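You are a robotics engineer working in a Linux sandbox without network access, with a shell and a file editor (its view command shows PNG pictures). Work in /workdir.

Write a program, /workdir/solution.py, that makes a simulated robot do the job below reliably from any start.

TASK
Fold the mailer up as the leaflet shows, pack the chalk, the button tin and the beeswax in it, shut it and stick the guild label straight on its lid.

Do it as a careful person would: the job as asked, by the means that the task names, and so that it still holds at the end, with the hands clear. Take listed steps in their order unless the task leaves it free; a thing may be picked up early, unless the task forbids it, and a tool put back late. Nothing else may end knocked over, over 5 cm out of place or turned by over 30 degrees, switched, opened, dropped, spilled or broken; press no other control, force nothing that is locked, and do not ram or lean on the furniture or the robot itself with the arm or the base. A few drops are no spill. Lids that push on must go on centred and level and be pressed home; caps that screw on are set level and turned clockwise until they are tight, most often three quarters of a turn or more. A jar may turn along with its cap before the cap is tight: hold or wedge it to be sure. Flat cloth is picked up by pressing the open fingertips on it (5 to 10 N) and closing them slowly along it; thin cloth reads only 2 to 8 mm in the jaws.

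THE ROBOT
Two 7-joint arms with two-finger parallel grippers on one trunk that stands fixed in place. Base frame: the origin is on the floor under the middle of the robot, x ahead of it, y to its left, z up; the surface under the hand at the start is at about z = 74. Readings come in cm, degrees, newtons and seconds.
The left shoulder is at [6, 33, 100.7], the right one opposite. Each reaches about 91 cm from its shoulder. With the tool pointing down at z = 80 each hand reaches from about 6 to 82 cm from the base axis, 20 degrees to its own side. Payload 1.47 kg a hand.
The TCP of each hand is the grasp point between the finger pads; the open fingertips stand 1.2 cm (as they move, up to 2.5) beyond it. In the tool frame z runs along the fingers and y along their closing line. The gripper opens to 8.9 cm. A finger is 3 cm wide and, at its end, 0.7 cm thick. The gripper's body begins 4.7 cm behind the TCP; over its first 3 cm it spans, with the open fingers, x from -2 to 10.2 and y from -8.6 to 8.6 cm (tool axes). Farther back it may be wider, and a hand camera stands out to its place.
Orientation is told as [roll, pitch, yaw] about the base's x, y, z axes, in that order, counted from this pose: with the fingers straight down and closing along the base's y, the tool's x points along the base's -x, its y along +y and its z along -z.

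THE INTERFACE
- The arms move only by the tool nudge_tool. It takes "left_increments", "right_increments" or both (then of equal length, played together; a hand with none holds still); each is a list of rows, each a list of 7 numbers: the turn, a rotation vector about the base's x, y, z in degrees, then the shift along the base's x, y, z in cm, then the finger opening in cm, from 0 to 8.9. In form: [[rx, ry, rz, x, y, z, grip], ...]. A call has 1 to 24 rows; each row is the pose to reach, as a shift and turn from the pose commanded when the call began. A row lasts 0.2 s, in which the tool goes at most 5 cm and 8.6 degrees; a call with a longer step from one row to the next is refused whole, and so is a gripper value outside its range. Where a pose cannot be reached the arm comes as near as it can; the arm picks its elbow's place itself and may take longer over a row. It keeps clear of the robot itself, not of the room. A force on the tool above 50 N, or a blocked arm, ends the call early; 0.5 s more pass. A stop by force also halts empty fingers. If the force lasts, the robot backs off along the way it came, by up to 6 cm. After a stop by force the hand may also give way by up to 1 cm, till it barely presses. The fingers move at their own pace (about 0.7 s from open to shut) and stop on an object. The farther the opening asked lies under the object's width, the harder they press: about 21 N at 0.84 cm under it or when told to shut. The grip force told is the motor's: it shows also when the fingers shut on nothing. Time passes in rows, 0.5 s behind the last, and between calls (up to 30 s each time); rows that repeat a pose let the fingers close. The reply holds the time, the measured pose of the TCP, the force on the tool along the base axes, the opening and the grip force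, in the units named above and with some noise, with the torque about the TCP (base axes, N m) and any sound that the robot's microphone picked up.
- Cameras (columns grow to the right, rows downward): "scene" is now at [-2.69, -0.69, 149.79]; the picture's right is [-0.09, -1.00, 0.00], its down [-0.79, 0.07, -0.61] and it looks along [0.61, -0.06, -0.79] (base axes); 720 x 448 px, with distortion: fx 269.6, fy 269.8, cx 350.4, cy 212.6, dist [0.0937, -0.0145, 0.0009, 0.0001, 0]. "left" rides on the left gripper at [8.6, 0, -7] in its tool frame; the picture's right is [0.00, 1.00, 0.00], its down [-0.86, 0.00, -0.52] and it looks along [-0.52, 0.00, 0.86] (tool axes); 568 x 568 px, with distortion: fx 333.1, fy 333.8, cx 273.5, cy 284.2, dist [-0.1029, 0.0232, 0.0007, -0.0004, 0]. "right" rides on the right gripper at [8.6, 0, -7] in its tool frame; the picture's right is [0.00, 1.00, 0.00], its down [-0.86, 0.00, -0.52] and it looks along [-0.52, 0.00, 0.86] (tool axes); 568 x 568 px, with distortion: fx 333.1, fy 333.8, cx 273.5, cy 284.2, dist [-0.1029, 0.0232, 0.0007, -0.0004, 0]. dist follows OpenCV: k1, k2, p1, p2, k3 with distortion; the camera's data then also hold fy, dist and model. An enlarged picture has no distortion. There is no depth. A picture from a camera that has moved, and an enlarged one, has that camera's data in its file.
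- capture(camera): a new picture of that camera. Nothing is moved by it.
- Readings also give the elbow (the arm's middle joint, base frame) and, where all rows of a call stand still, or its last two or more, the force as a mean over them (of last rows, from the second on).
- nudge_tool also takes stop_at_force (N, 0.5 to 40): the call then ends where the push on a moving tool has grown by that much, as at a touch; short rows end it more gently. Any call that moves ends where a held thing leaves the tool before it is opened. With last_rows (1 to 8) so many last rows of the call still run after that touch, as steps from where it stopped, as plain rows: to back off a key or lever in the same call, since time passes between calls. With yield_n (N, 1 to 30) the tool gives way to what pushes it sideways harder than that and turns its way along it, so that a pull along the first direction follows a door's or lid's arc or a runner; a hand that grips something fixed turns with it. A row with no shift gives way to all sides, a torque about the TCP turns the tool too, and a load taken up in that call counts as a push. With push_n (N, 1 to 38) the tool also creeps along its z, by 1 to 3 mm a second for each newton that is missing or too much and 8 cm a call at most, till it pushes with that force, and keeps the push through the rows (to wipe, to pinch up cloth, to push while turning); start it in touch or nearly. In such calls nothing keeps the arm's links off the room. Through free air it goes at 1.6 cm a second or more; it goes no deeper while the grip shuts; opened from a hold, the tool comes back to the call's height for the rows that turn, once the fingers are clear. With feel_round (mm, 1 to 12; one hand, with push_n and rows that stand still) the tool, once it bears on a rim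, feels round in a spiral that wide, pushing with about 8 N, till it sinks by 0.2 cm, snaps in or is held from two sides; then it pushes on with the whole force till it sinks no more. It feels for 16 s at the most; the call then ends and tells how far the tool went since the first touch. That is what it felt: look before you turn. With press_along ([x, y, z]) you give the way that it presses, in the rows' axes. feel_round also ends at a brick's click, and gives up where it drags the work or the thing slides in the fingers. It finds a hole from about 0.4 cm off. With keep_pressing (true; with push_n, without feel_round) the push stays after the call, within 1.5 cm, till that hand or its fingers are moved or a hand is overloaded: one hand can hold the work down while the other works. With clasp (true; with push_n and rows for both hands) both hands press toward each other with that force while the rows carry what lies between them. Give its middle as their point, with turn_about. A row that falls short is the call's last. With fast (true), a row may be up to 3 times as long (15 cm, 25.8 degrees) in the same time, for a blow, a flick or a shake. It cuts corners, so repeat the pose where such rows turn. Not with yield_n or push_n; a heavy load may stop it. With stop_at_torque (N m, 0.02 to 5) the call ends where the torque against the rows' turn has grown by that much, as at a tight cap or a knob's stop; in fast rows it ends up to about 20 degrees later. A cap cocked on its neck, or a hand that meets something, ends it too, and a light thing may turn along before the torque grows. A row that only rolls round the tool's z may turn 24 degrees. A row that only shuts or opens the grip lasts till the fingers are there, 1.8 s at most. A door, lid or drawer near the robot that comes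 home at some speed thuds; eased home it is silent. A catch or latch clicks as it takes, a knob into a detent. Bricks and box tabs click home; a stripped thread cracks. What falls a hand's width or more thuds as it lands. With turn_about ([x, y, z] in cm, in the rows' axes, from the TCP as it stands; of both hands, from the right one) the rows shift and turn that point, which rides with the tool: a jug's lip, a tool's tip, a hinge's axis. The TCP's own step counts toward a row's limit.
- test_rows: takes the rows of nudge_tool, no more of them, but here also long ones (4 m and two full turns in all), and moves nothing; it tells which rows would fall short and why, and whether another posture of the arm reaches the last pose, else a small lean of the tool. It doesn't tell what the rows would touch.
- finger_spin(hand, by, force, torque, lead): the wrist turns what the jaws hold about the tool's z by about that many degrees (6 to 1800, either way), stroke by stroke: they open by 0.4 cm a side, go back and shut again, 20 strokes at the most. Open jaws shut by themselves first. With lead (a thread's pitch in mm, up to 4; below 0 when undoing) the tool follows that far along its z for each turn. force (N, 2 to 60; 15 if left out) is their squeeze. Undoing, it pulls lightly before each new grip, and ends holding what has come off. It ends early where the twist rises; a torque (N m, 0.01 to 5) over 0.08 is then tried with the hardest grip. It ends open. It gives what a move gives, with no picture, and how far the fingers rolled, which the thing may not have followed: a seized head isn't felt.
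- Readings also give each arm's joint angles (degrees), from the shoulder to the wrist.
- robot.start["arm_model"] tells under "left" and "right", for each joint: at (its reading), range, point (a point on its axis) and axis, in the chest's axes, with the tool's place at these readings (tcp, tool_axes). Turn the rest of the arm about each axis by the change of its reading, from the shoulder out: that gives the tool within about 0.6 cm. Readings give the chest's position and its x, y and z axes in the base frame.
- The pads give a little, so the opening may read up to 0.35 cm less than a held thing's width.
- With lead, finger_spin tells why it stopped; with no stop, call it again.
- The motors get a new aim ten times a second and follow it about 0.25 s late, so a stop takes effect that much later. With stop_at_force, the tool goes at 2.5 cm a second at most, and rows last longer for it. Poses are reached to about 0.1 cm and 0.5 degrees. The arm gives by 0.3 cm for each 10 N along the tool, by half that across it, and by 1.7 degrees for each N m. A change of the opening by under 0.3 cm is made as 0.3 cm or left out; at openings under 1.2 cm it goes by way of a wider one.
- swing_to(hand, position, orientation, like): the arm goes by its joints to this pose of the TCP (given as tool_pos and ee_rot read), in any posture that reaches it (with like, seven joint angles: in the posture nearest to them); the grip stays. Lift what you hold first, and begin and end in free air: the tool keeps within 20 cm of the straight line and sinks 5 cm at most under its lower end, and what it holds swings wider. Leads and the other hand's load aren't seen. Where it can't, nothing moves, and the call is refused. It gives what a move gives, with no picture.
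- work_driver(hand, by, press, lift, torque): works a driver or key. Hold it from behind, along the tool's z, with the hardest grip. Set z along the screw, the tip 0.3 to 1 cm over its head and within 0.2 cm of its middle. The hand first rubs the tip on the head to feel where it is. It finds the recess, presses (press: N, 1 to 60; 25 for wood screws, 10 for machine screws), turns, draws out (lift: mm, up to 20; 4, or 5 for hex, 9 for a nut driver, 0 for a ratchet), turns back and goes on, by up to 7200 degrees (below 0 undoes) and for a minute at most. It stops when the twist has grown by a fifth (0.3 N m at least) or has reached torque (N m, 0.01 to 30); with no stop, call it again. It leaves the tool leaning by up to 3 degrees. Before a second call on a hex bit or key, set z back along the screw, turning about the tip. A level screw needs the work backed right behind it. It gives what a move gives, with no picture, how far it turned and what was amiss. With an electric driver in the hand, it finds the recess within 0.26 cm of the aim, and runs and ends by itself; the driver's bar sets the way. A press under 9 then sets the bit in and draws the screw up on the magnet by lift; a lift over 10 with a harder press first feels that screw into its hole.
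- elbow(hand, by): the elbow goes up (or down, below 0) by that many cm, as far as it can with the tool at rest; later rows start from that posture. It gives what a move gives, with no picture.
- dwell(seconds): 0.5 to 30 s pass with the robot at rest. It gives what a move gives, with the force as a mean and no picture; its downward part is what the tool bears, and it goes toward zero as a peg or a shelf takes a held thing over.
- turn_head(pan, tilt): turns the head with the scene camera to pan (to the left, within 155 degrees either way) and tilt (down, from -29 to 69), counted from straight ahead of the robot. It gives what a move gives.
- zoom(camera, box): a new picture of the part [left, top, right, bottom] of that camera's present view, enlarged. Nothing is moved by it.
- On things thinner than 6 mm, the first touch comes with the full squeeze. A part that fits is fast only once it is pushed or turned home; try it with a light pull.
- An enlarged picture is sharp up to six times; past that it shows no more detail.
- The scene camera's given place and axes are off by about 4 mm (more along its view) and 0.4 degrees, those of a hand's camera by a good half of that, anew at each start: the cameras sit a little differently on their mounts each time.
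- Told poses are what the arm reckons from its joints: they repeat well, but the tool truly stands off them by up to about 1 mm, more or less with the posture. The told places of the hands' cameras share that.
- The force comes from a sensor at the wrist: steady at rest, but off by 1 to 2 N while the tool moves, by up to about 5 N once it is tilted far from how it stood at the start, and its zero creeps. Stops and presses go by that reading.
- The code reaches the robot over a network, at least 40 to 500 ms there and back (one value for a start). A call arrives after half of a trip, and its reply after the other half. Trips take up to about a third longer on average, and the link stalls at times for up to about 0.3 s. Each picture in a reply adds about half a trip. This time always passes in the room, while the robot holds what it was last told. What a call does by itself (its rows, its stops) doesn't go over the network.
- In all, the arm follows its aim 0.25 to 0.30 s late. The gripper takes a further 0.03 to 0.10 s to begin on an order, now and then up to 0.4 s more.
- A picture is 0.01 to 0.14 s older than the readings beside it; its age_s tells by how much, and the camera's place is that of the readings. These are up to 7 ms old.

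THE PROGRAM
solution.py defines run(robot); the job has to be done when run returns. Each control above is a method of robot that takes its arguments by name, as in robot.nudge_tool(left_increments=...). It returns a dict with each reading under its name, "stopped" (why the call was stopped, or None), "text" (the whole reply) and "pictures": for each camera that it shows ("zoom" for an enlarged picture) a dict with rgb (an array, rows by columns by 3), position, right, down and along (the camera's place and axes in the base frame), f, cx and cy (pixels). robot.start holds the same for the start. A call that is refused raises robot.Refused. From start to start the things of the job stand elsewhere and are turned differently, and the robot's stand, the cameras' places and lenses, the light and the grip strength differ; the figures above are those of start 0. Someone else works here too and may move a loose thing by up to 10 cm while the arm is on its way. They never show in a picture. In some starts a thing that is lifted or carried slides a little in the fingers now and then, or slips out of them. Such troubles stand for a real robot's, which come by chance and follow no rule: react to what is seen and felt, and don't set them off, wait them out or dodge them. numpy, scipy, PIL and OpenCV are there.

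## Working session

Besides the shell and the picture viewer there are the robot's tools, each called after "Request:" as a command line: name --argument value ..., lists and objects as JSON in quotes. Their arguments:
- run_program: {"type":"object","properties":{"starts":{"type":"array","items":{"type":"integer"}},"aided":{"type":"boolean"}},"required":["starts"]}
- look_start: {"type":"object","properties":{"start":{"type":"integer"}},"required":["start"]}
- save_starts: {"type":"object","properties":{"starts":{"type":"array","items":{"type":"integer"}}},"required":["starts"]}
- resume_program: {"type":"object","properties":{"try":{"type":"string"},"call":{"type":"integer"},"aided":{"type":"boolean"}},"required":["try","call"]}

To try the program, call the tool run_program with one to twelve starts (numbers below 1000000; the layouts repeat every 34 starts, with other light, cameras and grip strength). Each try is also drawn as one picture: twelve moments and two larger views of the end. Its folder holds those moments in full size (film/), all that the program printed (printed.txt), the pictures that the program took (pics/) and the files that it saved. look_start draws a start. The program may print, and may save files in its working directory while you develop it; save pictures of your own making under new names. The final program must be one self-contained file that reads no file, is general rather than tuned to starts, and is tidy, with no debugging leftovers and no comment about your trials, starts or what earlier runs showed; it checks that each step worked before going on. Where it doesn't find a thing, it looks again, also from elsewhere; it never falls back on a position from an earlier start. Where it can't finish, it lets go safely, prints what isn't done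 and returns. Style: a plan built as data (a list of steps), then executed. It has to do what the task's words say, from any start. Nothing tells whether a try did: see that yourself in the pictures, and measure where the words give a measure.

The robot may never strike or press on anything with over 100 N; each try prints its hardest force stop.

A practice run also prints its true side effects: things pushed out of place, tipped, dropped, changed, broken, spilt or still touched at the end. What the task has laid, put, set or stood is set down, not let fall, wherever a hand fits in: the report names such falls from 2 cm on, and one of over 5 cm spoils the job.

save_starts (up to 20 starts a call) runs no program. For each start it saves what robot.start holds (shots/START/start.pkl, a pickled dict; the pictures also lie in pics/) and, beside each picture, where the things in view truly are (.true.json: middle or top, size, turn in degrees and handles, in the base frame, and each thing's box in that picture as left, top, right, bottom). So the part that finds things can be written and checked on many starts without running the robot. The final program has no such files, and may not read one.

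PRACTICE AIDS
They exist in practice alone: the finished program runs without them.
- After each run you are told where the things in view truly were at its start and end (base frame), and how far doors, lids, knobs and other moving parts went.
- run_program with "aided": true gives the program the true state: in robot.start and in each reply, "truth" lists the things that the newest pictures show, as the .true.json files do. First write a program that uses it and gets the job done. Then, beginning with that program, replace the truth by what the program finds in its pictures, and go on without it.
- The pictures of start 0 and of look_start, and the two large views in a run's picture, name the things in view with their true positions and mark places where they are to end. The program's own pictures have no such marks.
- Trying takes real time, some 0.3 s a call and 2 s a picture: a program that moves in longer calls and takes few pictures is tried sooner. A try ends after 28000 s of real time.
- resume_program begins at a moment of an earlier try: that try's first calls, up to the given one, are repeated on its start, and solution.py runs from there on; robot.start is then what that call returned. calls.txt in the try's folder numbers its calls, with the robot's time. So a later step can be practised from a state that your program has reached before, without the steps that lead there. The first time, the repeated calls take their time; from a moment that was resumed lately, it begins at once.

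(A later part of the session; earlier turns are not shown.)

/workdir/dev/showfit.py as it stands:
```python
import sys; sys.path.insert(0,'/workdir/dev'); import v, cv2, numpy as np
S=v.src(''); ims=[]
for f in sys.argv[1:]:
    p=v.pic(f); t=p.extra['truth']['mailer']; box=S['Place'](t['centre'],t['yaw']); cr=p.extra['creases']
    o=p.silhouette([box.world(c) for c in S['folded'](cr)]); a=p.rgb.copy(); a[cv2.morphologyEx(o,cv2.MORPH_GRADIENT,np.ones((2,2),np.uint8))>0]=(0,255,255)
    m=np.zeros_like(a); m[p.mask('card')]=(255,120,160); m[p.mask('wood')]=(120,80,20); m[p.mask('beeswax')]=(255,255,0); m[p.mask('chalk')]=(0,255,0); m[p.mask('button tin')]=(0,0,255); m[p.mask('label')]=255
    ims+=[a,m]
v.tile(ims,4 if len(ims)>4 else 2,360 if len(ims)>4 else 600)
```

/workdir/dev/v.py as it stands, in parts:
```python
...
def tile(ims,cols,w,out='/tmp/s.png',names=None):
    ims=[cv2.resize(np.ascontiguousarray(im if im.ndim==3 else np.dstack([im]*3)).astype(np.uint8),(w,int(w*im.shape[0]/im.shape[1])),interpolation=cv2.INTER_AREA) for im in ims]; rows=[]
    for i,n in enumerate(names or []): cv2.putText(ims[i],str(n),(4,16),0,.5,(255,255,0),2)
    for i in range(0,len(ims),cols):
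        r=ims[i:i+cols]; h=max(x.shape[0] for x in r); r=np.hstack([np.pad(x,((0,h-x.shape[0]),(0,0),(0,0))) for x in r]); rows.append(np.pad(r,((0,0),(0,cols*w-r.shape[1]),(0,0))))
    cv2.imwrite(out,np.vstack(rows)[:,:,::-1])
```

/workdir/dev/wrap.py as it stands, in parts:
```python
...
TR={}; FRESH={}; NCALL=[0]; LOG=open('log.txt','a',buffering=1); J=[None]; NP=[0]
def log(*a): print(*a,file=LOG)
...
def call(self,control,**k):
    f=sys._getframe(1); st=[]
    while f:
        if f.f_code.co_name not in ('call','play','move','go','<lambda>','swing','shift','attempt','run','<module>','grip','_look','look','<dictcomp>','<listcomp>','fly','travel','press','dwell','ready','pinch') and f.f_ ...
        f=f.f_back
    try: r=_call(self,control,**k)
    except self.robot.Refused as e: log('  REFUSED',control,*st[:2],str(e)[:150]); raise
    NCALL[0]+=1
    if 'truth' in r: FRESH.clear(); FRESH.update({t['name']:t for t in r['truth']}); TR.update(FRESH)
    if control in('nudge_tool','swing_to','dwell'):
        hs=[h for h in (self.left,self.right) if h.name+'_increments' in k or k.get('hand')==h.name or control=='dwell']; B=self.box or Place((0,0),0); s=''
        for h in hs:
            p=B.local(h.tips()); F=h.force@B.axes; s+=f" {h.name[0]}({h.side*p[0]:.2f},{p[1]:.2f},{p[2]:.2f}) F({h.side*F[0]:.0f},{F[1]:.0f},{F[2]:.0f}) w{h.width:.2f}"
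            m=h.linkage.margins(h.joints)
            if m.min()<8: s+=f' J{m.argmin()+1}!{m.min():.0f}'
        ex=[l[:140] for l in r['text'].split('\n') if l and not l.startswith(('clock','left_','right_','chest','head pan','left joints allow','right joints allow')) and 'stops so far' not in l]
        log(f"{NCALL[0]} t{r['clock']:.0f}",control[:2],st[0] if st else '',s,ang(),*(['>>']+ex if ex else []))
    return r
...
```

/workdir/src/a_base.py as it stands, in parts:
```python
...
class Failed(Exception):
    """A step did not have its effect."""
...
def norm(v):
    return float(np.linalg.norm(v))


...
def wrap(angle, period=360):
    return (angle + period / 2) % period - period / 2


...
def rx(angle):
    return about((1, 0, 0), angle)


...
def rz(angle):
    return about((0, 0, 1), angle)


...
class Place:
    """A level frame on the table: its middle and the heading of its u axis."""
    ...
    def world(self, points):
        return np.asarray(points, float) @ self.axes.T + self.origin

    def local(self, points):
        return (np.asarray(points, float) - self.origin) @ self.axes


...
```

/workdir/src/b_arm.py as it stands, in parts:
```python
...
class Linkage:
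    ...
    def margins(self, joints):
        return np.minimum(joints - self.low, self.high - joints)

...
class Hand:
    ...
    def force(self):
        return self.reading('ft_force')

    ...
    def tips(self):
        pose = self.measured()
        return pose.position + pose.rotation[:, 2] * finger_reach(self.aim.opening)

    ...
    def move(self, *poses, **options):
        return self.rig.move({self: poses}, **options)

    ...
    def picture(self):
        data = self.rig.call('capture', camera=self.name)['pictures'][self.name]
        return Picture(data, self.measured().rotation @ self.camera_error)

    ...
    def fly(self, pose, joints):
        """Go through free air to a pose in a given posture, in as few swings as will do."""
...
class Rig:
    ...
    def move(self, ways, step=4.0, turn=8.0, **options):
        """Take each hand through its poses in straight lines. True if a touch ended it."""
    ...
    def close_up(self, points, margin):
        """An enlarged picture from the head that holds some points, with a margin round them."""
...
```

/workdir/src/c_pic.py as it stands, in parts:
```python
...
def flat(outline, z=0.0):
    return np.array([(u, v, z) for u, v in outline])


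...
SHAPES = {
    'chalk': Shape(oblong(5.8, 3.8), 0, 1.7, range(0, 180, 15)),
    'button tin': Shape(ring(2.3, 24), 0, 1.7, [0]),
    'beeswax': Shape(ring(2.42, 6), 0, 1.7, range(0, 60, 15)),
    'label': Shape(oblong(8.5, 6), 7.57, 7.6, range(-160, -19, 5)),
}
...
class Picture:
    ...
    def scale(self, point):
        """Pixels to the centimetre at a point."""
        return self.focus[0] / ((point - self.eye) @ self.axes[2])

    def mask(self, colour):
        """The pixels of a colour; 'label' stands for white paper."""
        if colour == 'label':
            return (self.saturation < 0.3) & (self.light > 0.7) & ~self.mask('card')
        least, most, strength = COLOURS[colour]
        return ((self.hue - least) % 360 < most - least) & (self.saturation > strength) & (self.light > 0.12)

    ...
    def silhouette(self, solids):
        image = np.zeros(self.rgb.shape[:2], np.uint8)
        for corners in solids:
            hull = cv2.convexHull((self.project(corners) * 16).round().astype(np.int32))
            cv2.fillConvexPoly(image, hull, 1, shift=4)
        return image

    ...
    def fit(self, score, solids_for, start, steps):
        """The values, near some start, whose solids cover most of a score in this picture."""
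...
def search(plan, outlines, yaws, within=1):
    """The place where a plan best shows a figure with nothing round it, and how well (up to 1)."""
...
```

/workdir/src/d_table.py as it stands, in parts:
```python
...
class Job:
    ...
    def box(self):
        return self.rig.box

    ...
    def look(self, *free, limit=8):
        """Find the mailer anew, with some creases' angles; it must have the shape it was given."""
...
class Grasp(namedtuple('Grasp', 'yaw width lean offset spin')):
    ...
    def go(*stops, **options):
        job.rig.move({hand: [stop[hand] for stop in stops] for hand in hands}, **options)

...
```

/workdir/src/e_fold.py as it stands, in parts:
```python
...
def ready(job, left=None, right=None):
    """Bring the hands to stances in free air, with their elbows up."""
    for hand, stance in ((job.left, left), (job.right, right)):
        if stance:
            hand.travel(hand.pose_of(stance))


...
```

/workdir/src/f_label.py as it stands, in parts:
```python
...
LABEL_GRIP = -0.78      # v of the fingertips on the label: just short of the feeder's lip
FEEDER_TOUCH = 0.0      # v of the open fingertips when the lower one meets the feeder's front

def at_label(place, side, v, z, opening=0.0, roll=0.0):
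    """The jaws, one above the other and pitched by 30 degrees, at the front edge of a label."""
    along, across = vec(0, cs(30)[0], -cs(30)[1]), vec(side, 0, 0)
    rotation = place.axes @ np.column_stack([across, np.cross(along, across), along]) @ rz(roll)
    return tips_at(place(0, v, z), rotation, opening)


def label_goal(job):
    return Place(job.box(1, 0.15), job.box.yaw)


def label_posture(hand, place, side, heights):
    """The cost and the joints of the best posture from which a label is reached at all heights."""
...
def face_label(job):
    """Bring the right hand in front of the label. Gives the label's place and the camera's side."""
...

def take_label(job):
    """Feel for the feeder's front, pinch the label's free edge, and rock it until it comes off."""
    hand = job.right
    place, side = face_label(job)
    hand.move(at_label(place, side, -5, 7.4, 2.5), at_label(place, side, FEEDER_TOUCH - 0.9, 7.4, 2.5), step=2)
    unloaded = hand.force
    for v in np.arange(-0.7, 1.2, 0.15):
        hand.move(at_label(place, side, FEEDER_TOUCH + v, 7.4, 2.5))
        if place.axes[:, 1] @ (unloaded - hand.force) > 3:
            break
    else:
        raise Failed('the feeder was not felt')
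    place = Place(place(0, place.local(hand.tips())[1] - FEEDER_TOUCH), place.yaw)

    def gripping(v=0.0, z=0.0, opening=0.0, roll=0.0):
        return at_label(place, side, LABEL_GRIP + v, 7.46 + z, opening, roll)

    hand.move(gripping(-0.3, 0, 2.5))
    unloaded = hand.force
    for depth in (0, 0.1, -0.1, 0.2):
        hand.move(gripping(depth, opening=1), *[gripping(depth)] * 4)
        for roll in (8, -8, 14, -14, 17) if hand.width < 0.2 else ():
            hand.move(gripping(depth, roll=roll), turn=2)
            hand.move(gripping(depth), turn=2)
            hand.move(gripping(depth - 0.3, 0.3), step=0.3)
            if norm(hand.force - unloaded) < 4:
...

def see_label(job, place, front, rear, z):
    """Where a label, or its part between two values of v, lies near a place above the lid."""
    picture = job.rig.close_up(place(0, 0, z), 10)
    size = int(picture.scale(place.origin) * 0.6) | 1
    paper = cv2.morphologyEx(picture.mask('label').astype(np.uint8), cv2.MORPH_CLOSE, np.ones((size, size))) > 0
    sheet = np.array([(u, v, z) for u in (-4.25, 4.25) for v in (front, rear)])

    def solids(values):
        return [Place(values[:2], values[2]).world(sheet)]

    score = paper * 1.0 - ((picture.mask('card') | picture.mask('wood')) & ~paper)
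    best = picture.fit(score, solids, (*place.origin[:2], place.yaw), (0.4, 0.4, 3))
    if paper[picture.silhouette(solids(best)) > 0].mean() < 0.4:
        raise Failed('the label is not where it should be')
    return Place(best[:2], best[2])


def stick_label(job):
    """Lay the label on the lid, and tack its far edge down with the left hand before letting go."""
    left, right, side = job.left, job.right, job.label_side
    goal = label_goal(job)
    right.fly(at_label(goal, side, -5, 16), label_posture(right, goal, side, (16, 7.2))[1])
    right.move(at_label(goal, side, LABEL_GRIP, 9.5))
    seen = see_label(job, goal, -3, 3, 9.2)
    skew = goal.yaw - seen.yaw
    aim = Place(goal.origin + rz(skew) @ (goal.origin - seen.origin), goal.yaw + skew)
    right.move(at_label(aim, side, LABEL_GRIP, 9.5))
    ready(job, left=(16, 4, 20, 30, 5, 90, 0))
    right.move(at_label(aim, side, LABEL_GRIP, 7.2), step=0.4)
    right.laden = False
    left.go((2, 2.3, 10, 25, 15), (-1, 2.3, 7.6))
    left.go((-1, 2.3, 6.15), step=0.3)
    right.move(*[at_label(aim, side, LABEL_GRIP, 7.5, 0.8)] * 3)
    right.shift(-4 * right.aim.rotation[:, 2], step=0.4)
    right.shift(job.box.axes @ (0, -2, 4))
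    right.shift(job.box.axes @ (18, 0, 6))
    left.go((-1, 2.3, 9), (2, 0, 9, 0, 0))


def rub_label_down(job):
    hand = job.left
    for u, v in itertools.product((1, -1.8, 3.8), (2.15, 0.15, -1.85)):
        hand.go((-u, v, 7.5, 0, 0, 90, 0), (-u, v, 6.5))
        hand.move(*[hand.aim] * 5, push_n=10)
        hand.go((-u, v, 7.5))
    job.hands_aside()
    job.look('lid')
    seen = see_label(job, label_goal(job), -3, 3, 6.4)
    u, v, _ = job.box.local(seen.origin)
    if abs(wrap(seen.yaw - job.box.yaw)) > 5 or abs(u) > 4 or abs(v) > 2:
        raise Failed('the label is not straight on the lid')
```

```bash
cd /workdir; cat > dev/lg <<'E'
#!/usr/bin/env python3
"lg run [fromstep [tostep]] [keep-regex]: compact log"
import sys,re,glob
f=glob.glob(f'/workdir/runs/{sys.argv[1]}*/log.txt'); a=int(sys.argv[2]) if len(sys.argv)>2 else 0; b=int(sys.argv[3]) if len(sys.argv)>3 else 99
keep=sys.argv[4] if len(sys.argv)>4 else None
for g in sorted(f):
    if len(f)>1: print('#####',g.split('/')[-2])
    k=-1; last={}
    for l in open(g):
        l=l.rstrip()
        if l.startswith('=='): k=int(l.split()[1])
        def sub(m):
            n,x=m.group(1),int(m.group(2)); o=last.get(n)
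            if o is not None and abs(o-x)<2: return ''
            last[n]=x; return m.group(0)
        if 'chain' not in l: l=re.sub(r' ([a-z]+)=(-?\d+)(?= |$)',sub,l)
        l=l.replace('-0,','0,').replace('-0)','0)').replace(' F(0,0,0)','').replace(' nu ',' ').replace('  ',' ')
        if a<=k<=b and (not keep or l.startswith('==') or re.search(keep,l)): print(l[:230])
E
chmod +x dev/lg; dev/lg 071
```

```text
== 14 fold the right wing call 272
273 t600 sw hold_rim:1 l(22.83,2.12,13.74) F(0,0,-1) w3.84 bw=90 fw=90 llw=90 rbe=90 rfe=90 riw=96 row=90 rwt=84 tf=58
274 t603 sw hold_rim:1 l(8.92,-1.65,13.74) w3.84 lfe=89 lwt=93
275 t604 hold_rim:1 l(8.96,-1.60,13.70) w3.05
276 t606 hold_rim:2 l(8.98,-1.64,4.60) F(0,-1,0) w3.05 lbe=89 liw=86 low=90
277 t607 hold_rim:3 l(9.05,-1.60,4.61) F(2,0,0) w0.95
278 t609 hold_rim:4 l(9.03,-1.63,4.64) F(3,-3,6) w0.95
279 t610 free_rim:1 r(9.01,-1.59,4.65) w2.97
280 t612 free_rim:2 r(17.97,-5.09,14.94) w2.97
281 t616 sw fold_wing:17 r(19.00,3.01,15.96) w2.97
282 t617 fold_wing:17 r(19.01,3.04,16.03) w0.00
 see mailer: err [-0.17 -0.13] 0.7 [44.53 0.87] -88.3 {'lid': -2} misfit 0.0 |
284 t621 fold_wing:19 r(11.98,8.06,11.44) F(0,0,-1) w0.00
285 t623 fold_wing:20 r(11.17,2.45,11.42) F(2,2,0) w0.00 rlw=39 rwt=82
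286 t626 fold_wing:22 r(5.54,3.80,11.38) F(1,0,0) w3.11 rlw=138
287 t628 fold_wing:24 r(5.68,4.55,11.36) F(-1,0,0) w1.37 rlw=161
288 t631 dw fold_wing:25 l(9.16,-1.63,4.65) F(0,-1,4) w0.95 r(5.69,4.57,11.37) F(-1,0,0) w1.37
289 t634 fold_wing:26 r(14.58,3.90,11.35) w3.81 rlw=92
290 t635 fold_wing:27 r(19.96,3.00,16.05) w3.81
 see mailer: err [-0.22 -0.1 ] 0.4 [44.48 0.8 ] -88.6 {'lid': -1} misfit 0.0 |
== 15 shut the lid call 291
292 t638 free_rim:1 l(8.95,-1.64,4.64) F(0,0,-1) w2.97
293 t640 free_rim:2 l(17.97,-5.04,14.98) w2.97
294 t642 sw shut_lid:24 l(21.96,-7.98,16.04) F(0,0,-1) w2.97
295 t644 sw shut_lid:24 r(15.98,3.03,24.98) w3.81
296 t646 shut_lid:24 r(16.04,3.00,24.99) w4.59
 see mailer: err [-0.2 -0.1] 0.4 [44.5 0.8] -88.6 {'lid': -1} misfit 0.0 |
298 t650 shut_lid:26 r(3.04,3.87,19.55) w4.00
299 t654 shut_lid:27 r(2.97,-2.30,8.65) F(-1,1,2) w3.53 lid=61 tf=113
300 t657 shut_lid:28 r(3.02,-4.25,7.25) F(1,0,3) w4.96 lid=79 tf=98
301 t659 shut_lid:29 r(3.02,-4.32,6.20) F(0,-1,2) w4.96 lid=90 tf=89
302 t662 dw shut_lid:30 l(21.98,-8.02,16.04) w2.97 r(3.02,-4.31,6.20) F(0,-1,2) w4.96
303 t664 shut_lid:31 r(3.04,-4.34,8.35) w4.96
304 t667 shut_lid:32 r(22.09,-0.02,17.97) w4.96
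 see mailer: err [-0.2 -0.08] 0.0 [44.3  0.72] -89.0 {'lid': 90} misfit 0.0 |
== 16 take the label call 305
306 t670 hands_aside:5 l(21.99,-7.95,16.04) w2.97
307 t672 sw hands_aside:6 l(43.51,-9.51,28.51) w2.97
308 t673 hands_aside:5 r(21.93,0.34,17.98) w4.96
309 t675 sw hands_aside:6 r(44.57,-11.13,28.64) w4.96
 see label: err [-0.12 0.08] 0.0
 see label: err [-0.22 -0.02] 0.0
312 t681 face_label:11 r(44.56,-11.09,28.44) w2.44
313 t685 sw face_label:12 r(41.89,5.37,14.96) w2.44
 see label: err [0.02 0.18] 0.0
315 t689 take_label:4 r(40.65,9.40,7.37) w2.44
316 t690 take_label:7 r(40.59,9.63,7.36) w2.44
317 t691 take_label:7 r(40.60,9.73,7.41) w2.44
318 t693 take_label:7 r(40.48,9.86,7.40) w2.44
319 t694 take_label:7 r(40.44,10.06,7.39) w2.44
320 t695 take_label:7 r(40.43,10.15,7.38) w2.44
321 t696 take_label:7 r(40.42,10.26,7.38) w2.44
322 t697 take_label:7 r(40.35,10.45,7.36) w2.44
323 t699 take_label:7 r(40.32,10.54,7.40) w2.49
324 t700 take_label:7 r(40.28,10.72,7.37) F(-1,-2,0) w2.49
325 t701 take_label:7 r(40.26,10.81,7.41) F(-2,-2,0) w2.49
326 t702 take_label:7 r(40.23,10.98,7.38) F(-1,-2,0) w2.49
327 t703 take_label:7 r(40.18,11.13,7.38) F(-1,-1,-1) w2.49
328 t705 take_label:7 r(40.16,11.21,7.36) F(-1,-3,0) w2.49
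329 t706 let_go:7 r(40.23,11.18,7.45) w4.48
330 t708 let_go:8 r(41.77,5.35,11.03) w4.48
331 t710 let_go:9 r(47.79,5.20,19.02) w4.48
```

```bash
cd /workdir; ls runs/071_start2/ runs/055_start36/pics runs/058_start36/pics runs/055_start36/*.png runs/05[4-8]_start36/*.png 2>/dev/null | head -60; cat dev/e20.py dev/e21.py | head -50
```

```text
runs/054_start36/a.png
runs/054_start36/b.png
runs/054_start36/film.png
runs/055_start36/a0.png
runs/055_start36/a0.png
runs/055_start36/a1.png
runs/055_start36/a1.png
runs/055_start36/a2.png
runs/055_start36/a2.png
runs/055_start36/a3.png
runs/055_start36/a3.png
runs/055_start36/a4.png
runs/055_start36/a4.png
runs/055_start36/a5.png
runs/055_start36/a5.png
runs/055_start36/a6.png
runs/055_start36/a6.png
runs/055_start36/a7.png
runs/055_start36/a7.png
runs/055_start36/a8.png
runs/055_start36/a8.png
runs/055_start36/b.png
runs/055_start36/b.png
runs/055_start36/film.png
runs/055_start36/film.png
runs/056_start36/a8.png
runs/056_start36/film.png
runs/057_start36/a8.png
runs/057_start36/film.png
runs/058_start36/a8.png
runs/058_start36/film.png

runs/055_start36/pics:
247_scene.json
247_scene.png
251_left.json
251_left.png
252_zoom.json
252_zoom.png
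254_left.json
254_left.png
255_zoom.json
255_zoom.png
257_left.json
257_left.png
258_zoom.json
258_zoom.png
260_left.json
260_left.png
261_zoom.json
261_zoom.png
263_left.json
263_left.png
264_zoom.json
264_zoom.png
266_left.json
266_left.png
267_zoom.json
267_zoom.png
269_left.json
def run(robot):
    g,L,R=setup(robot); c=A(55.4,-39.6,81.6); F=Box(c,-74); g.B=Box((46.1,1.6),-89.4); g.carry=True
    def lab(tag): t=g.truth.get('guild label',{}); f=g.truth.get('label feeder',{}); print(tag,(F.R.T@g.force('right')).round(1),(F.R.T@g.r['right_wrist_torque']).round(2),g.r['right_width'],t.get('centre'),t.get('foot_top_z'),t.get('tilt'),f.get('centre'),f.get('tilt'))
    def at(p,r=-.28,G=0,v=0,z=0): return edge(F,v-1-r*cs(p)[0],z+7.58+r*cs(p)[1],p,G)
    def off(): return np.linalg.norm(g.force('right'))<4 and g.r['right_width']>.01
    g.move(right=[at(30,1.2,3,z=-.4),at(4,.6,3),at(4,G=1)]); lab('level')
    g.move(right=[at(4,G=0,z=.03)]*3); lab('shut'); peek(g,'left',c,'a',5)
    for v,z in ((-.2,.2),(-.4,.5),(-.5,.9)):
        g.move(right=[at(4,v=v,z=z)],step=.3); lab(f'pull {v}')
    peek(g,'left',c,'b',5)
    if off(): return
    p,Q,_=at(4,v=-.4,z=.1); tip=p+Q[:,2]*2.45
    for ax in ((0,1,0),(0,0,1)):
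        for a in (5,10,16,0):
            T=rv(F.d(*ax),a)@Q; g.go('right',tcp(tip,T),T,turn=2); lab(f'{ax} {a}')
    g.move(right=[at(4,v=-.8,z=.9)],step=.3); lab('pull')
def run(robot):
    g,L,R=setup(robot); c=A(55.4,-39.6,81.6); F=Box(c,-74); g.B=Box((46.1,1.6),-89.4); g.carry=True
    def lab(tag): t=g.truth.get('guild label',{}); f=g.truth.get('label feeder',{}); print(tag,(F.R.T@g.force('right')).round(1),(F.R.T@g.r['right_wrist_torque']).round(2),g.r['right_width'],t.get('centre'),t.get('foot_top_z'),t.get('tilt'),t.get('yaw'),f.get('centre'))
    def at(p,r=-.28,G=0,v=0,z=0): return edge(F,v-1-r*cs(p)[0],z+7.58+r*cs(p)[1],p,G)
    def to(d=(0,0,0),a=0,say=True):
        T=rv(Q[:,2],a)@Q; g.go('right',tcp(tip+F.d(*d),T),T,turn=2,step=.3)
        if say: lab(f'{d} {a}')
    def free():
        to((0,-.3,.3)); f=np.linalg.norm(g.force('right'))<4
        if f: g.by('right',F.d(0,-3,3),step=1); lab('away'); peek(g,'left',c+F.d(0,-3,4),'a8',6)
        else: to(say=False)
        return f
    for pitch,r in ((30,-.25),(20,-.25),(12,-.25),(4,-.25)):
        print('pitch',pitch,r)
        g.move(right=[at(pitch,r+.6,2.5,z=-.3),at(pitch,r,G=1),at(pitch,r),at(pitch,r),at(pitch,r)]); lab('shut')
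        p,Q,_=at(pitch,r); tip=p+Q[:,2]*2.45
        if free(): return
        for a in (8,-8,14):
            to(a=a); to()
            if free(): return
        g.move(right=[at(pitch,r,G=2.5)]*3)
```

```bash
cd /workdir; python3 - <<'E'
import sys; sys.path.insert(0,'dev'); import v, cv2, glob
v.src('')
ims=[cv2.imread(f)[...,::-1] for f in ['runs/054_start36/a.png','runs/054_start36/b.png','runs/055_start36/a0.png','runs/055_start36/a3.png']]
ims.append(v.pic('runs/071_start2/p314*').rgb); ims.append(v.pic('runs/071_start2/p311*').rgb)
v.tile(ims,3,480)
E
cat runs/058_start36/printed.txt | cut -c1-200 | head -30
```

```text
pitch 30 -0.25
shut [-0.3  0.9  2. ] [ 0.02 -0.13  0.03] 0.04 [55.5, -39.5, 82.1] [81.5, 82.6] 0 -74.0 [60.5, -38.1, 77.7]
(0, -0.3, 0.3) 0 [-0.3  7.  -3.2] [-0.06 -0.1  -0.27] 0.04 [55.5, -39.5, 82.1] [81.5, 82.6] 0 -74.0 [60.5, -38.1, 77.7]
(0, 0, 0) 8 [-2.4 -1.1  2.9] [-0.07 -0.82  0.25] 0.36 [55.6, -39.6, 82.2] [81.5, 82.9] 0 -74.0 [60.5, -38.1, 77.7]
(0, 0, 0) 0 [-3.3 -0.8  3.7] [-0.02 -0.16 -0.47] 0.04 [55.5, -39.6, 82.1] [81.5, 82.6] 0 -74.0 [60.5, -38.1, 77.7]
(0, -0.3, 0.3) 0 [ 0.2  7.2 -3.1] [-0.1  -0.01 -0.03] 0.04 [55.5, -39.6, 82.1] [81.5, 82.6] 0 -74.0 [60.5, -38.1, 77.7]
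(0, 0, 0) -8 [-2.5 -0.3  3.5] [-0.04  0.48 -0.57] 0.36 [55.4, -39.5, 82.2] [81.5, 82.9] 0 -74.0 [60.5, -38.1, 77.7]
(0, 0, 0) 0 [-2.7 -1.6  3.6] [-0.04  0.07  0.1 ] 0.04 [55.5, -39.6, 82.0] [81.5, 82.6] 0 -74.0 [60.5, -38.1, 77.7]
(0, -0.3, 0.3) 0 [ 0.4  7.5 -4.4] [-0.11 -0.24 -0.28] 0.04 [55.5, -39.6, 82.0] [81.5, 82.6] 0 -74.0 [60.5, -38.1, 77.7]
(0, 0, 0) 14 [-2.3 -1.5  2.3] [-0.05 -0.91  0.38] 0.64 [55.7, -39.6, 82.3] [81.5, 83.2] 0 -74.0 [60.5, -38.1, 77.7]
(0, 0, 0) 0 [-0.4 -1.   4.6] [-0.01 -0.21 -0.12] 0.04 [55.6, -39.6, 82.0] [81.4, 82.6] 3 -71.0 [60.5, -38.1, 77.7]
(0, -0.3, 0.3) 0 [-0.7  1.5  0.2] [-0.07 -0.14 -0.08] 0.04 [55.3, -39.7, 82.1] [81.5, 82.8] 5 -72.0 [60.5, -38.1, 77.7]
away [-0.8  1.4  0.1] [-0.06 -0.15 -0.09] 0.04 [52.4, -40.4, 84.9] [83.9, 85.8] 11 -72.0 [60.5, -38.1, 77.7]
```

View /tmp/s.png

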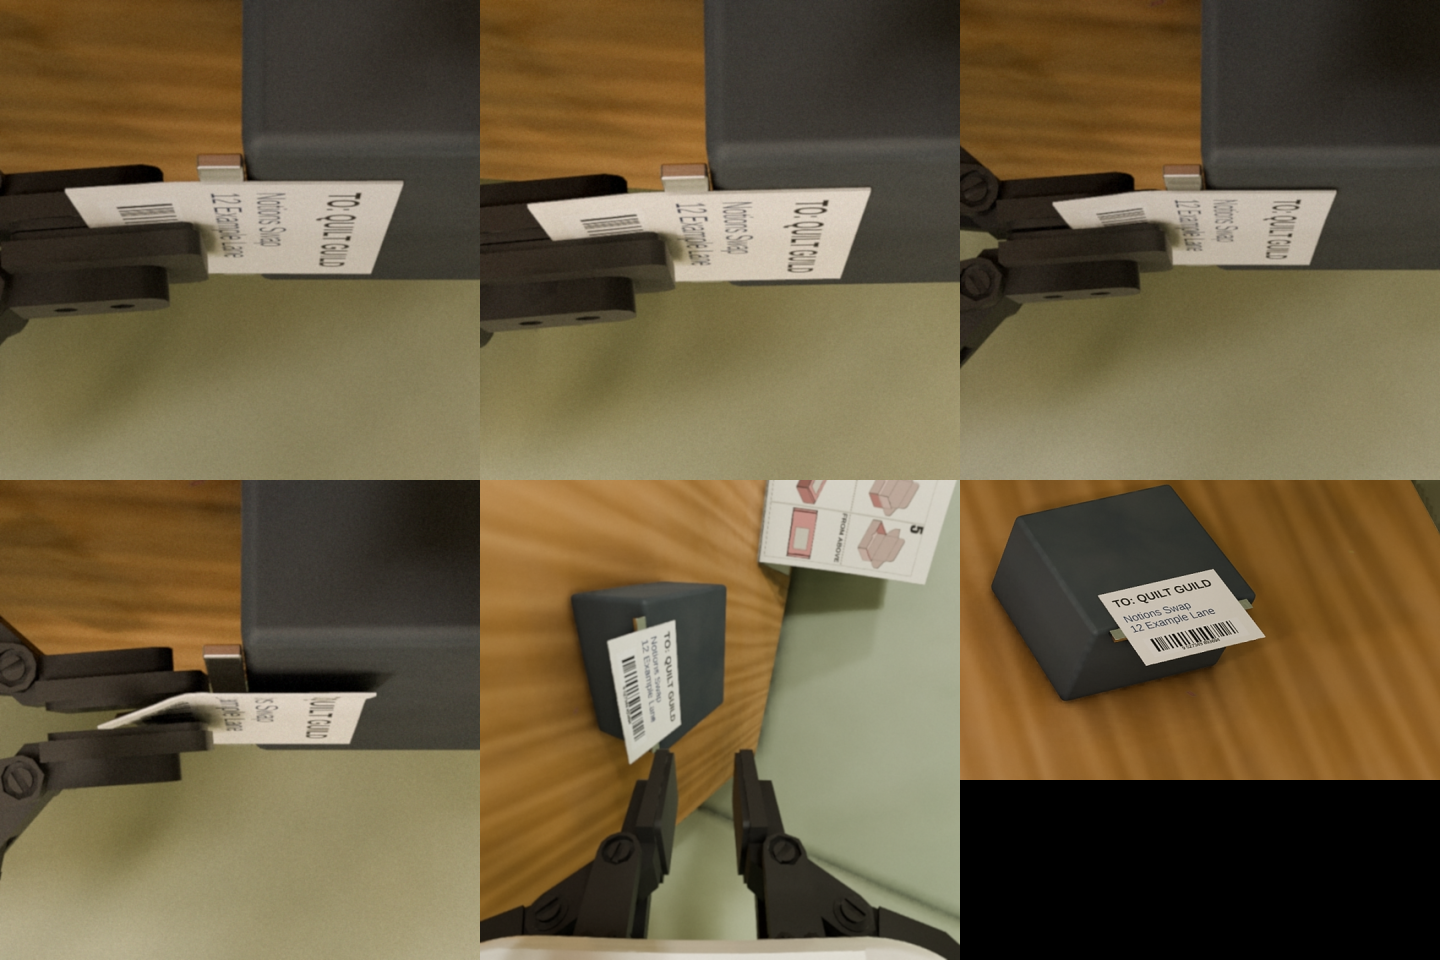

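```bash
cd /workdir; python3 - <<'E'
p='src/f_label.py'; s=open(p).read()
s=s.replace("FEEDER_TOUCH = 0.0      # v of the open fingertips when the lower one meets the feeder's front","LIP_TOUCH = -0.3        # v of the slightly open fingertips when the lower one meets that lip")
old=s[s.index('def take_label'):s.index("    def gripping(")]
new='''def feel_lip(hand, place, side):
    """The label's place, set right by touching the feeder's lip beneath it."""
    hand.move(at_label(place, side, -5, 7.4, 2.5), at_label(place, side, -1.6, 7.4, 2.5),
              at_label(place, side, LIP_TOUCH - 0.8, 7.75, 1.2), step=2)
    unloaded = hand.force
    for v in np.arange(-0.6, 0.7, 0.15):
        hand.move(at_label(place, side, LIP_TOUCH + v, 7.75, 1.2))
        if place.axes[:, 1] @ (unloaded - hand.force) > 2.5:
            return Place(place(0, place.local(hand.tips())[1] - LIP_TOUCH), place.yaw)
    return place


def take_label(job):
    """Pinch the label's free edge, and rock it until it comes off the feeder."""
    hand = job.right
    place, side = face_label(job)
    place = feel_lip(hand, place, side)

'''
s=s.replace(old,new)
s=s.replace("hand.move(gripping(-0.3, 0, 2.5))","hand.move(gripping(-0.1, 0.1, 1.2))")
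open(p,'w').write(s)
p='dev/wrap.py'; s=open(p).read()
s=s.replace("            m=h.linkage.margins(h.joints)","""            t=TR.get('guild label')
            if st and st[0].startswith(('feel_lip','take_label')) and t:
                if 'lab' not in TR: TR['lab']=dict(t)
                L=Place(TR['lab']['centre'],TR['lab']['yaw']); s=f" L{L.local(h.tips()).round(2)} F{(h.force@L.axes).round(1)} w{h.width:.2f} lab{L.local(t['centre']).round(1)} {t['yaw']-L.yaw:.0f}"
            m=h.linkage.margins(h.joints)""")
open(p,'w').write(s)
E
dev/mk 'RESUME="/workdir/runs/071_start2/state16.pkl"'
```

```text
built
```

Request:
resume_program --try "runs/071_start2" --call 305 --aided true

```text
start 2: the program ran to its end; ended at 740 s after 45 calls; force stops 1, the hardest at 50 N; side effects: swap label is still touched; swap label does not stay where it was left; picture: runs/072_start2/film.png
truly, at the start (base frame, cm): mailer middle [52.9, 1.6, 74.1], turned -90.0 degrees; chalk middle [74.9, 25.7, 74.8], turned -118.0 degrees; mailer inside top [53.3, 1.6, 74.3], turned -90.0 degrees; button tin middle [59.6, 41.2, 74.8], turned 105.0 degrees; beeswax middle [65.1, 22.5, 74.8], turned -157.0 degrees; guild label middle [55.4, -39.6, 81.6], turned -74.0 degrees; mailer right inner wall middle [52.7, -17.5, 74.1], turned to -0.0 degrees (shut 90.0, open 0.0); mailer right wall top middle [52.7, -14.2, 74.1], turned to -0.0 degrees (shut 90.0, open 0.0); mailer right outer wall middle [52.8, -10.8, 74.1], turned to -0.0 degrees (shut 90.0, open 0.0); mailer right back ear middle [60.8, -9.7, 74.1], turned to 0.0 degrees (shut 90.0, open 0.0); label feeder middle [60.5, -38.1, 77.7], turned -74.0 degrees; mailer right front ear middle [44.7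, -9.6, 74.1], turned to -0.0 degrees (shut 90.0, open 0.0); mailer left inner wall middle [53.0, 20.7, 74.1], turned to -0.0 degrees (shut 90.0, open 0.0); mailer right lid wing middle [69.0, -9.0, 74.1], turned to 0.0 degrees (shut 90.0, open 0.0); mailer left wall top middle [53.0, 17.4, 74.1], turned to -0.0 degrees (shut 90.0, open 0.0); mailer left outer wall middle [53.0, 14.0, 74.1], turned to -0.0 degrees (shut 90.0, open 0.0)
truly, at the end (base frame, cm): mailer middle [42.8, -0.3, 74.1], turned -89.0 degrees; chalk middle [42.8, -0.4, 75.1], turned -179.0 degrees; mailer inside top [43.2, -0.3, 74.3], turned -89.0 degrees; button tin middle [44.4, 4.1, 75.1], turned 45.0 degrees; guild label middle [46.2, -6.5, 91.8], turned -81.0 degrees; mailer right wall top middle [42.9, -9.3, 80.3], turned to 82.2 degrees (shut 90.0, open 0.0); mailer lid middle [42.8, -0.3, 80.0], turned to 91.4 degrees (shut 90.0, open 0.0); mailer right lid wing middle [43.0, -8.4, 77.8], turned to 91.8 degrees (shut 90.0, open 0.0); mailer right inner wall middle [42.9, -9.0, 77.4], turned to 97.0 degrees (shut 90.0, open 0.0); mailer right outer wall middle [42.9, -9.7, 77.2], turned to 89.6 degrees (shut 90.0, open 0.0); mailer right back ear middle [45.7, -9.3, 77.0], turned to 89.5 degrees (shut 90.0, open 0.0); mailer right front ear middle [40.0, -9.4, 77.1], turned to 89.4 degrees (shut 90.0, open 0.0); mailer back wall middle [47.9, -0.3, 77.2], turned to 91.2 degrees (shut 90.0, open 0.0); mailer tuck flap middle [37.9, -0.4, 77.1], turned to 88.2 degrees (shut 90.0, open 0.0); mailer front wall middle [37.6, -0.4, 77.2], turned to 89.2 degrees (shut 90.0, open 0.0); mailer left wall top middle [42.7, 8.7, 80.2], turned to 92.8 degrees (shut 90.0, open 0.0)
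truly, parts that move: mailer right inner wall turns from 90 (shut) to 0 (open) degrees: -0 at the start, -0 to 97 on the way, 97 at the end; mailer right wall top turns from 90 (shut) to 0 (open) degrees: -0 at the start, -0 to 83.9 on the way, 82.2 at the end; mailer right outer wall turns from 90 (shut) to 0 (open) degrees: -0 at the start, -0 to 89.9 on the way, 89.6 at the end; mailer right back ear turns from 90 (shut) to 0 (open) degrees: 0 at the start, 0 to 89.5 on the way, 89.5 at the end; mailer right front ear turns from 90 (shut) to 0 (open) degrees: -0 at the start, -0 to 89.5 on the way, 89.4 at the end; mailer left inner wall turns from 90 (shut) to 0 (open) degrees: -0 at the start, -0 to 86.6 on the way, 86.5 at the end; mailer right lid wing turns from 90 (shut) to 0 (open) degrees: 0 at the start, 0 to 160.6 on the way, 91.8 at the end; mailer left wall top turns from 90 (shut) to 0 (open) degrees: -0 at the start, -0 to 94.4 on the way, 92.8 at the end
Trouble on trying to stick the label on the lid: stopped in row 6 (left hand): the force on the tool passed its limit at 50 N (the readings are from after the stop) (hand on the other arm); the commanded pose is now the measured one
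FAILED at 17 stick the label on the lid call 345
```

```bash
cd /workdir; dev/lg 072
```

```text
== 16 take the label call 305
306 t669 hands_aside:5 l(22.00,-7.95,16.04) w2.97 lfe=89 llw=89 low=90 lwt=93 rbe=90 rfe=89 riw=97 rlw=92 row=90 rwt=82
307 t671 sw hands_aside:6 l(43.51,-9.55,28.53) F(0,0,-1) w2.97 bw=91 fw=89 lid=90 tf=89
308 t672 hands_aside:5 r(21.95,0.35,17.96) w4.96
309 t675 sw hands_aside:6 r(44.56,-11.14,28.67) w4.96
 see label: err [-0.12 0.07] 0.0
 see label: err [-0.22 -0.02] 0.0
312 t680 face_label:11 r(44.53,-11.10,28.45) w2.44
313 t684 sw face_label:12 r(41.86,5.38,14.97) w2.44
 see label: err [0.02 0.15] -0.4
315 t688 feel_lip:2 L[-0.14 -1.15 7.73] F[-1.2 0.3 -0.2] w1.15 lab[0. 0. 7.8] 0
316 t689 feel_lip:6 L[-0.13 -1.01 7.69] F[-1.8 -1.3 -0.3] w1.15 lab[0. 0. 7.8] 0
317 t691 feel_lip:6 L[-0.13 -0.87 7.7 ] F[-1.6 -0.8 -0.5] w1.15 lab[0. 0. 7.9] 0
318 t692 feel_lip:6 L[-0.14 -0.68 7.71] F[-1.9 -1.3 -0.4] w1.15 lab[0. 0. 7.9] 0
319 t693 feel_lip:6 L[-0.14 -0.6  7.7 ] F[-1.6 -1.2 -0.3] w1.15 lab[0. 0. 7.9] 0
320 t694 feel_lip:6 L[-0.11 -0.4  7.72] F[-1.8 -1.3 -0.3] w1.15 lab[0. 0.1 7.9] 0
321 t696 feel_lip:6 L[-0.12 -0.26 7.7 ] F[-2.1 -1.6 -0.4] w1.15 lab[0. 0.1 7.9] 0
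322 t697 feel_lip:6 L[-0.12 -0.2  7.67] F[-2.7 -3.7 -0.1] w1.20 lab[0. 0.1 7.9] 0
323 t698 take_label:9 L[-0.15 -0.7  7.56] F[-1.2 0.9 -0.3] w1.15 lab[0. 0. 7.8] 0
324 t700 take_label:12 L[-0.1 -0.66 7.46] F[-0.3 -1.3 1.9] w0.11 lab[0. 0.1 8.1] 0
325 t702 take_label:14 L[-0.19 -0.64 7.59] F[-1.6 -0.3 3.8] w0.11 lab[-0.  0.3 8.4] -4
326 t704 take_label:15 L[-0.06 -0.71 7.55] F[0.2 0.3 1.1] w0.08 lab[0.1 0.2 8.1] 0
327 t706 take_label:16 L[-0.14 -0.97 7.75] F[-1.3 1.5 -0.6] w0.08 lab[0. 0. 8.2] 0
328 t707 take_label:19 L[-0.13 -3.8 10.43] F[ 0.3 -0.2 -0.3] w0.03 lab[ 0.1 -2.8 10.4] 0
329 t709 take_label:20 L[-0.15 -5.73 16.38] F[ 0.2 -0.2 -0.4] w0.03 lab[ 0.1 -4.8 16.3] 0
== 17 stick the label on the lid call 329
 REFUSED swing_to stick_label:4 it found no way there; nothing moved
 REFUSED swing_to stick_label:4 it found no way there; nothing moved
330 t712 sw stick_label:4 r(22.90,8.72,15.05) w0.03
 REFUSED swing_to stick_label:4 it found no way there; nothing moved
 REFUSED swing_to stick_label:4 it found no way there; nothing moved
 REFUSED swing_to stick_label:4 it found no way there; nothing moved
331 t716 sw stick_label:4 r(12.20,5.71,15.19) w0.03
332 t718 sw stick_label:4 r(1.03,-4.86,16.01) w0.03
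333 t719 stick_label:5 r(0.96,-0.59,9.51) w0.03
 see held label: err [-7.53 -0.72] -1.5 [82.0, 84.6] box yaw -89.0 label -90.5 [ 1.72 -7.16 0. ]
335 t722 stick_label:9 r(0.12,6.66,9.45) F(1,0,0) w0.03
336 t724 sw stick_label:10 l(15.94,4.00,19.92) F(0,0,-1) w2.97
337 t725 stick_label:10 l(15.94,3.99,20.03) w0.00
338 t728 stick_label:11 r(0.07,6.73,7.37) F(2,0,6) w0.03 lid=92
339 t730 stick_label:13 l(0.94,2.84,8.75) F(2,0,2) w0.00 liw=86 >> stopped in row 6 (left hand): the force on the tool passed its limit at 50 N (the readings are from after the stop) (hand on the other arm);
340 t731 let_go:7 l(0.94,2.87,8.65) F(3,0,2) w2.04
341 t733 let_go:8 l(3.84,4.37,14.78) F(0,0,-1) w1.99
342 t735 let_go:9 l(9.89,4.50,22.76) F(0,0,-1) w1.99
343 t736 let_go:7 r(1.30,7.61,7.73) F(1,4,10) w1.85
344 t738 let_go:8 r(1.37,1.29,10.82) F(1,0,-1) w1.99
345 t740 let_go:9 r(7.35,1.16,18.87) w1.99
```

```bash
cd /workdir; python3 dev/showfit.py runs/072_start2/p334*.pkl; cat dev/e22.py; grep -v "^ *$" runs/061_start36/printed.txt | cut -c1-200 | head -30
```

```text
def run(robot):
    g,L,R=setup(robot); B=g.B=Box((46.1,1.6),-89.4); g.carry=True
    def lab(tag):
        t=g.truth.get('guild label',{}); c=B.R.T@(A(*t.get('centre',B.c))-B.c)
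        print(tag,'R',R.F(),'L',L.F(),g.r['right_width'],c.round(1),t.get('foot_top_z'),t.get('tilt'),t.get('yaw'),'lid',g.truth.get('mailer lid',{}).get('now'))
    if dry(g):
        hint(g,fw=90,bw=90,row=90,rwt=90,riw=90,rfe=90,rbe=90,low=90,lwt=90,liw=90,lfe=90,lbe=90,lid=90,tuck=90,llw=90,rlw=90); fly(g,'right',*edge(Box((55.4,-39.6),-74),-4,11,30,0,1)[:2])
    g.cmd['right'][2]=0; g.by('right',(0,0,8)); g.grip('left',0)
    fly(g,'left',*L.pose((12,4,20,35,0,90,0))[:2])
    F=Box(B(1,.15),B.yaw-2); fly(g,'right',*edge(F,-.75,16,30,0)[:2]); g.cap('scene'); lab('over'); look(g,'a0',B(0,0,12),12); g.cap('right','a1')
    g.move(right=[edge(F,-.75,9,30,0)]); g.move(right=[edge(F,-.75,7.2,30,0)],step=.4); look(g,'a2',B(0,0,6),12); lab('down')
    L.go((2,2.3,10,25,15),(-1,2.3,7.6)); L.go((-1,2.3,6.3),step=.3); lab('touch'); L.go((-1,2.3,6.),step=.2); look(g,'a3',B(0,0,6),12); lab('press')
    g.move(right=[edge(F,-.75,7.5,30,.8)]*3); lab('open')
    for d in (.5,1,2,4): g.move(right=[edge(F,-.75-d*.87,7.5+d*.5,30,.8)],step=.4); lab(f'back {d}')
    look(g,'a4',B(0,0,6),12); g.by('right',(-2,-4,4)); g.by('right',(0,-16,6)); L.go((-1,2.3,9)); look(g,'a5',B(0,0,6),12); lab('free')
    L.go((4,0,9,0,0,0)); 
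    for u in (1,-1.8,3.8):
        for v in (2.15,.15,-1.85):
            L.go((-u,v,7.5,0,0,90),(-u,v,6.6)); L.go((-u,v,6.05),step=.2); lab(f'{u} {v}'); L.go((-u,v,7.5))
    L.go((14,0,14)); look(g,'a6',B(0,0,6),12); lab('end')
   fly left [50. 38.  1. 90. 71. 22. 91.] [  10.   -2.   -1.  126.   42.   58. -105.]
    hop 8 0.0 5.8
   fly right [ -5.   7. -37. 154. -70. -54. 114.] [  63.    2.   -6.  139.  -93.   47. -137.]
    refused 5 3.3 3.9
    refused 4 1.8 2.4
    refused 3 0.1 1.2
    hop 2 0.1 0.6
    refused 7 3.0 4.1
    refused 6 1.8 2.6
    refused 5 1.2 1.5
    refused 4 0.6 0.7
    hop 3 0.0 0.1
    refused 8 3.7 4.2
    refused 7 2.6 2.7
    refused 6 1.2 1.5
    refused 5 0.0 0.7
    hop 4 0.0 0.2
    refused 8 1.9 2.7
    refused 7 0.6 1.5
    refused 6 0.1 0.7
    hop 5 0.1 0.2
    refused 8 0.7 1.6
    hop 7 0.0 0.7
    hop 8 0.0 0.2
over R [-1.2  1.1 -0.8] L [ 0.1 -0.2  0.1] 0.04 [ 1.1  0.5 16. ] [88.9, 91.1] 13 -90.0 lid 90.8
down R [-1.2  1.  -0.3] L [ 0.1 -0.1  0.4] 0.04 [1.1 0.5 7.2] [80.1, 82.3] 12 -89.0 lid 90.8
touch R [-2.2  3.8 -1.7] L [ 2.4 -4.5 12.8] 0.04 [1.1 0.6 7.2] [80.1, 82.3] 28 -89.0 lid 91.5
press R [-2.6  4.3 -2.2] L [ 3.4 -7.1 18.9] 0.04 [1.1 0.6 7.2] [80.1, 82.3] 28 -89.0 lid 91.5
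open R [-1.1  0.9 -0.8] L [ 2.8 -6.7 18.3] 0.8 [1.1 0.5 7.2] [80.2, 82.1] 24 -89.0 lid 91.5
back 0.5 R [-0.9  1.  -0.8] L [ 2.4 -6.1 18.1] 0.8 [1.1 0.5 7.2] [80.2, 82.1] 22 -89.0 lid 91.5
```

View /tmp/s.png

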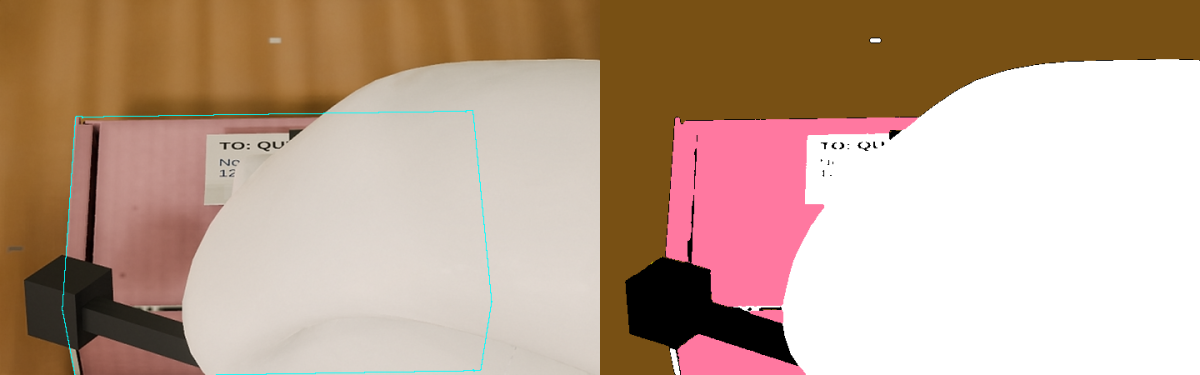

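```bash
cd /workdir; python3 - <<'E'
p='src/f_label.py'; s=open(p).read()
old=s[s.index('def see_label'):s.index("    right.move(at_label(aim, side, LABEL_GRIP, 7.2), step=0.4)")]
new='''def see_label(picture, place, z, pitch=0):
    """Where a picture shows the label, near a place above the lid, with its far edge dipping by a pitch."""
    size = int(picture.scale(place(0, 0, z)) * 0.6) | 1
    paper = cv2.morphologyEx(picture.mask('label').astype(np.uint8), cv2.MORPH_CLOSE, np.ones((size, size))) > 0
    sheet = flat(SHAPES['label'].outline) @ rx(-pitch).T + (0, 0, z)

    def solids(values):
        return [Place(values[:2], values[2]).world(sheet)]

    score = paper * 1.0 - ((picture.mask('card') | picture.mask('wood')) & ~paper)
    best = picture.fit(score, solids, (*place.origin[:2], place.yaw), (0.4, 0.4, 3))
    if paper[picture.silhouette(solids(best)) > 0].mean() < 0.4 or norm(best[:2] - place.origin[:2]) > 3:
        raise Failed('the label is not where it should be')
    return Place(best[:2], best[2])


def stick_label(job):
    """Lay the label on the lid, and tack its far edge down with the left hand before letting go."""
    left, right, side = job.left, job.right, job.label_side
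    job.look('lid')
    goal = label_goal(job)
    right.fly(at_label(goal, side, -5, 16), label_posture(right, goal, side, (16, 7.2))[1])
    right.move(at_label(goal, side, LABEL_GRIP, 9.5))
    ready(job, left=(16, 4, 20, 40, 5, 90, 0))
    left.go((7, 3, 14))
    seen = see_label(left.picture(), goal, 9.3, 20)
    skew = goal.yaw - seen.yaw
    aim = Place(goal.origin + rz(skew) @ (goal.origin - seen.origin), goal.yaw + skew)
    right.move(at_label(aim, side, LABEL_GRIP, 9.5))
'''
s=s.replace(old,new)
s=s.replace("seen = see_label(job, label_goal(job), -3, 3, 6.4)","seen = see_label(job.rig.close_up(job.box(0, 0, 6.4), 10), label_goal(job), 6.4)")
open(p,'w').write(s)
E
dev/mk 'RESUME="/workdir/runs/072_start2/state17.pkl"'
```

```text
built
```

Request:
resume_program --try "runs/072_start2" --call 329 --aided true

```text
start 2: the program ran to its end; ended at 798 s after 56 calls; force stops 0; side effects: none; picture: runs/073_start2/film.png
truly, at the start (base frame, cm): mailer middle [52.9, 1.6, 74.1], turned -90.0 degrees; chalk middle [74.9, 25.7, 74.8], turned -118.0 degrees; mailer inside top [53.3, 1.6, 74.3], turned -90.0 degrees; button tin middle [59.6, 41.2, 74.8], turned 105.0 degrees; beeswax middle [65.1, 22.5, 74.8], turned -157.0 degrees; guild label middle [55.4, -39.6, 81.6], turned -74.0 degrees; mailer right inner wall middle [52.7, -17.5, 74.1], turned to -0.0 degrees (shut 90.0, open 0.0); mailer right wall top middle [52.7, -14.2, 74.1], turned to -0.0 degrees (shut 90.0, open 0.0); mailer right outer wall middle [52.8, -10.8, 74.1], turned to -0.0 degrees (shut 90.0, open 0.0); mailer right back ear middle [60.8, -9.7, 74.1], turned to 0.0 degrees (shut 90.0, open 0.0); label feeder middle [60.5, -38.1, 77.7], turned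 -74.0 degrees; mailer right front ear middle [44.7, -9.6, 74.1], turned to -0.0 degrees (shut 90.0, open 0.0); mailer left inner wall middle [53.0, 20.7, 74.1], turned to -0.0 degrees (shut 90.0, open 0.0); mailer right lid wing middle [69.0, -9.0, 74.1], turned to 0.0 degrees (shut 90.0, open 0.0); mailer left wall top middle [53.0, 17.4, 74.1], turned to -0.0 degrees (shut 90.0, open 0.0); mailer left outer wall middle [53.0, 14.0, 74.1], turned to -0.0 degrees (shut 90.0, open 0.0)
truly, at the end (base frame, cm): mailer middle [45.1, 0.3, 74.1], turned -89.0 degrees; guild label middle [45.4, -0.2, 80.2], turned -92.0 degrees; label feeder middle [60.5, -38.2, 77.7], turned -74.0 degrees; mailer left wall top middle [45.0, 9.3, 80.2], turned to 92.8 degrees (shut 90.0, open 0.0); mailer right wall top middle [45.3, -8.7, 80.3], turned to 82.2 degrees (shut 90.0, open 0.0)
truly, parts that move: mailer right inner wall turns from 90 (shut) to 0 (open) degrees: -0 at the start, -0 to 97.1 on the way, 97.1 at the end; mailer right wall top turns from 90 (shut) to 0 (open) degrees: -0 at the start, -0 to 82.3 on the way, 82.2 at the end; mailer right outer wall turns from 90 (shut) to 0 (open) degrees: -0 at the start, -0 to 89.6 on the way, 89.6 at the end; mailer right back ear turns from 90 (shut) to 0 (open) degrees: 0 at the start, 0 to 0 on the way, 0 at the end; mailer right front ear turns from 90 (shut) to 0 (open) degrees: -0 at the start, -0 to 89.4 on the way, 89.4 at the end; mailer left inner wall turns from 90 (shut) to 0 (open) degrees: -0 at the start, -0 to 86.5 on the way, 86.5 at the end; mailer right lid wing turns from 90 (shut) to 0 (open) degrees: 0 at the start, 0 to 91.9 on the way, 91.8 at the end; mailer left wall top turns from 90 (shut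) to 0 (open) degrees: -0 at the start, -0 to 92.9 on the way, 92.8 at the end
done; call 380
```

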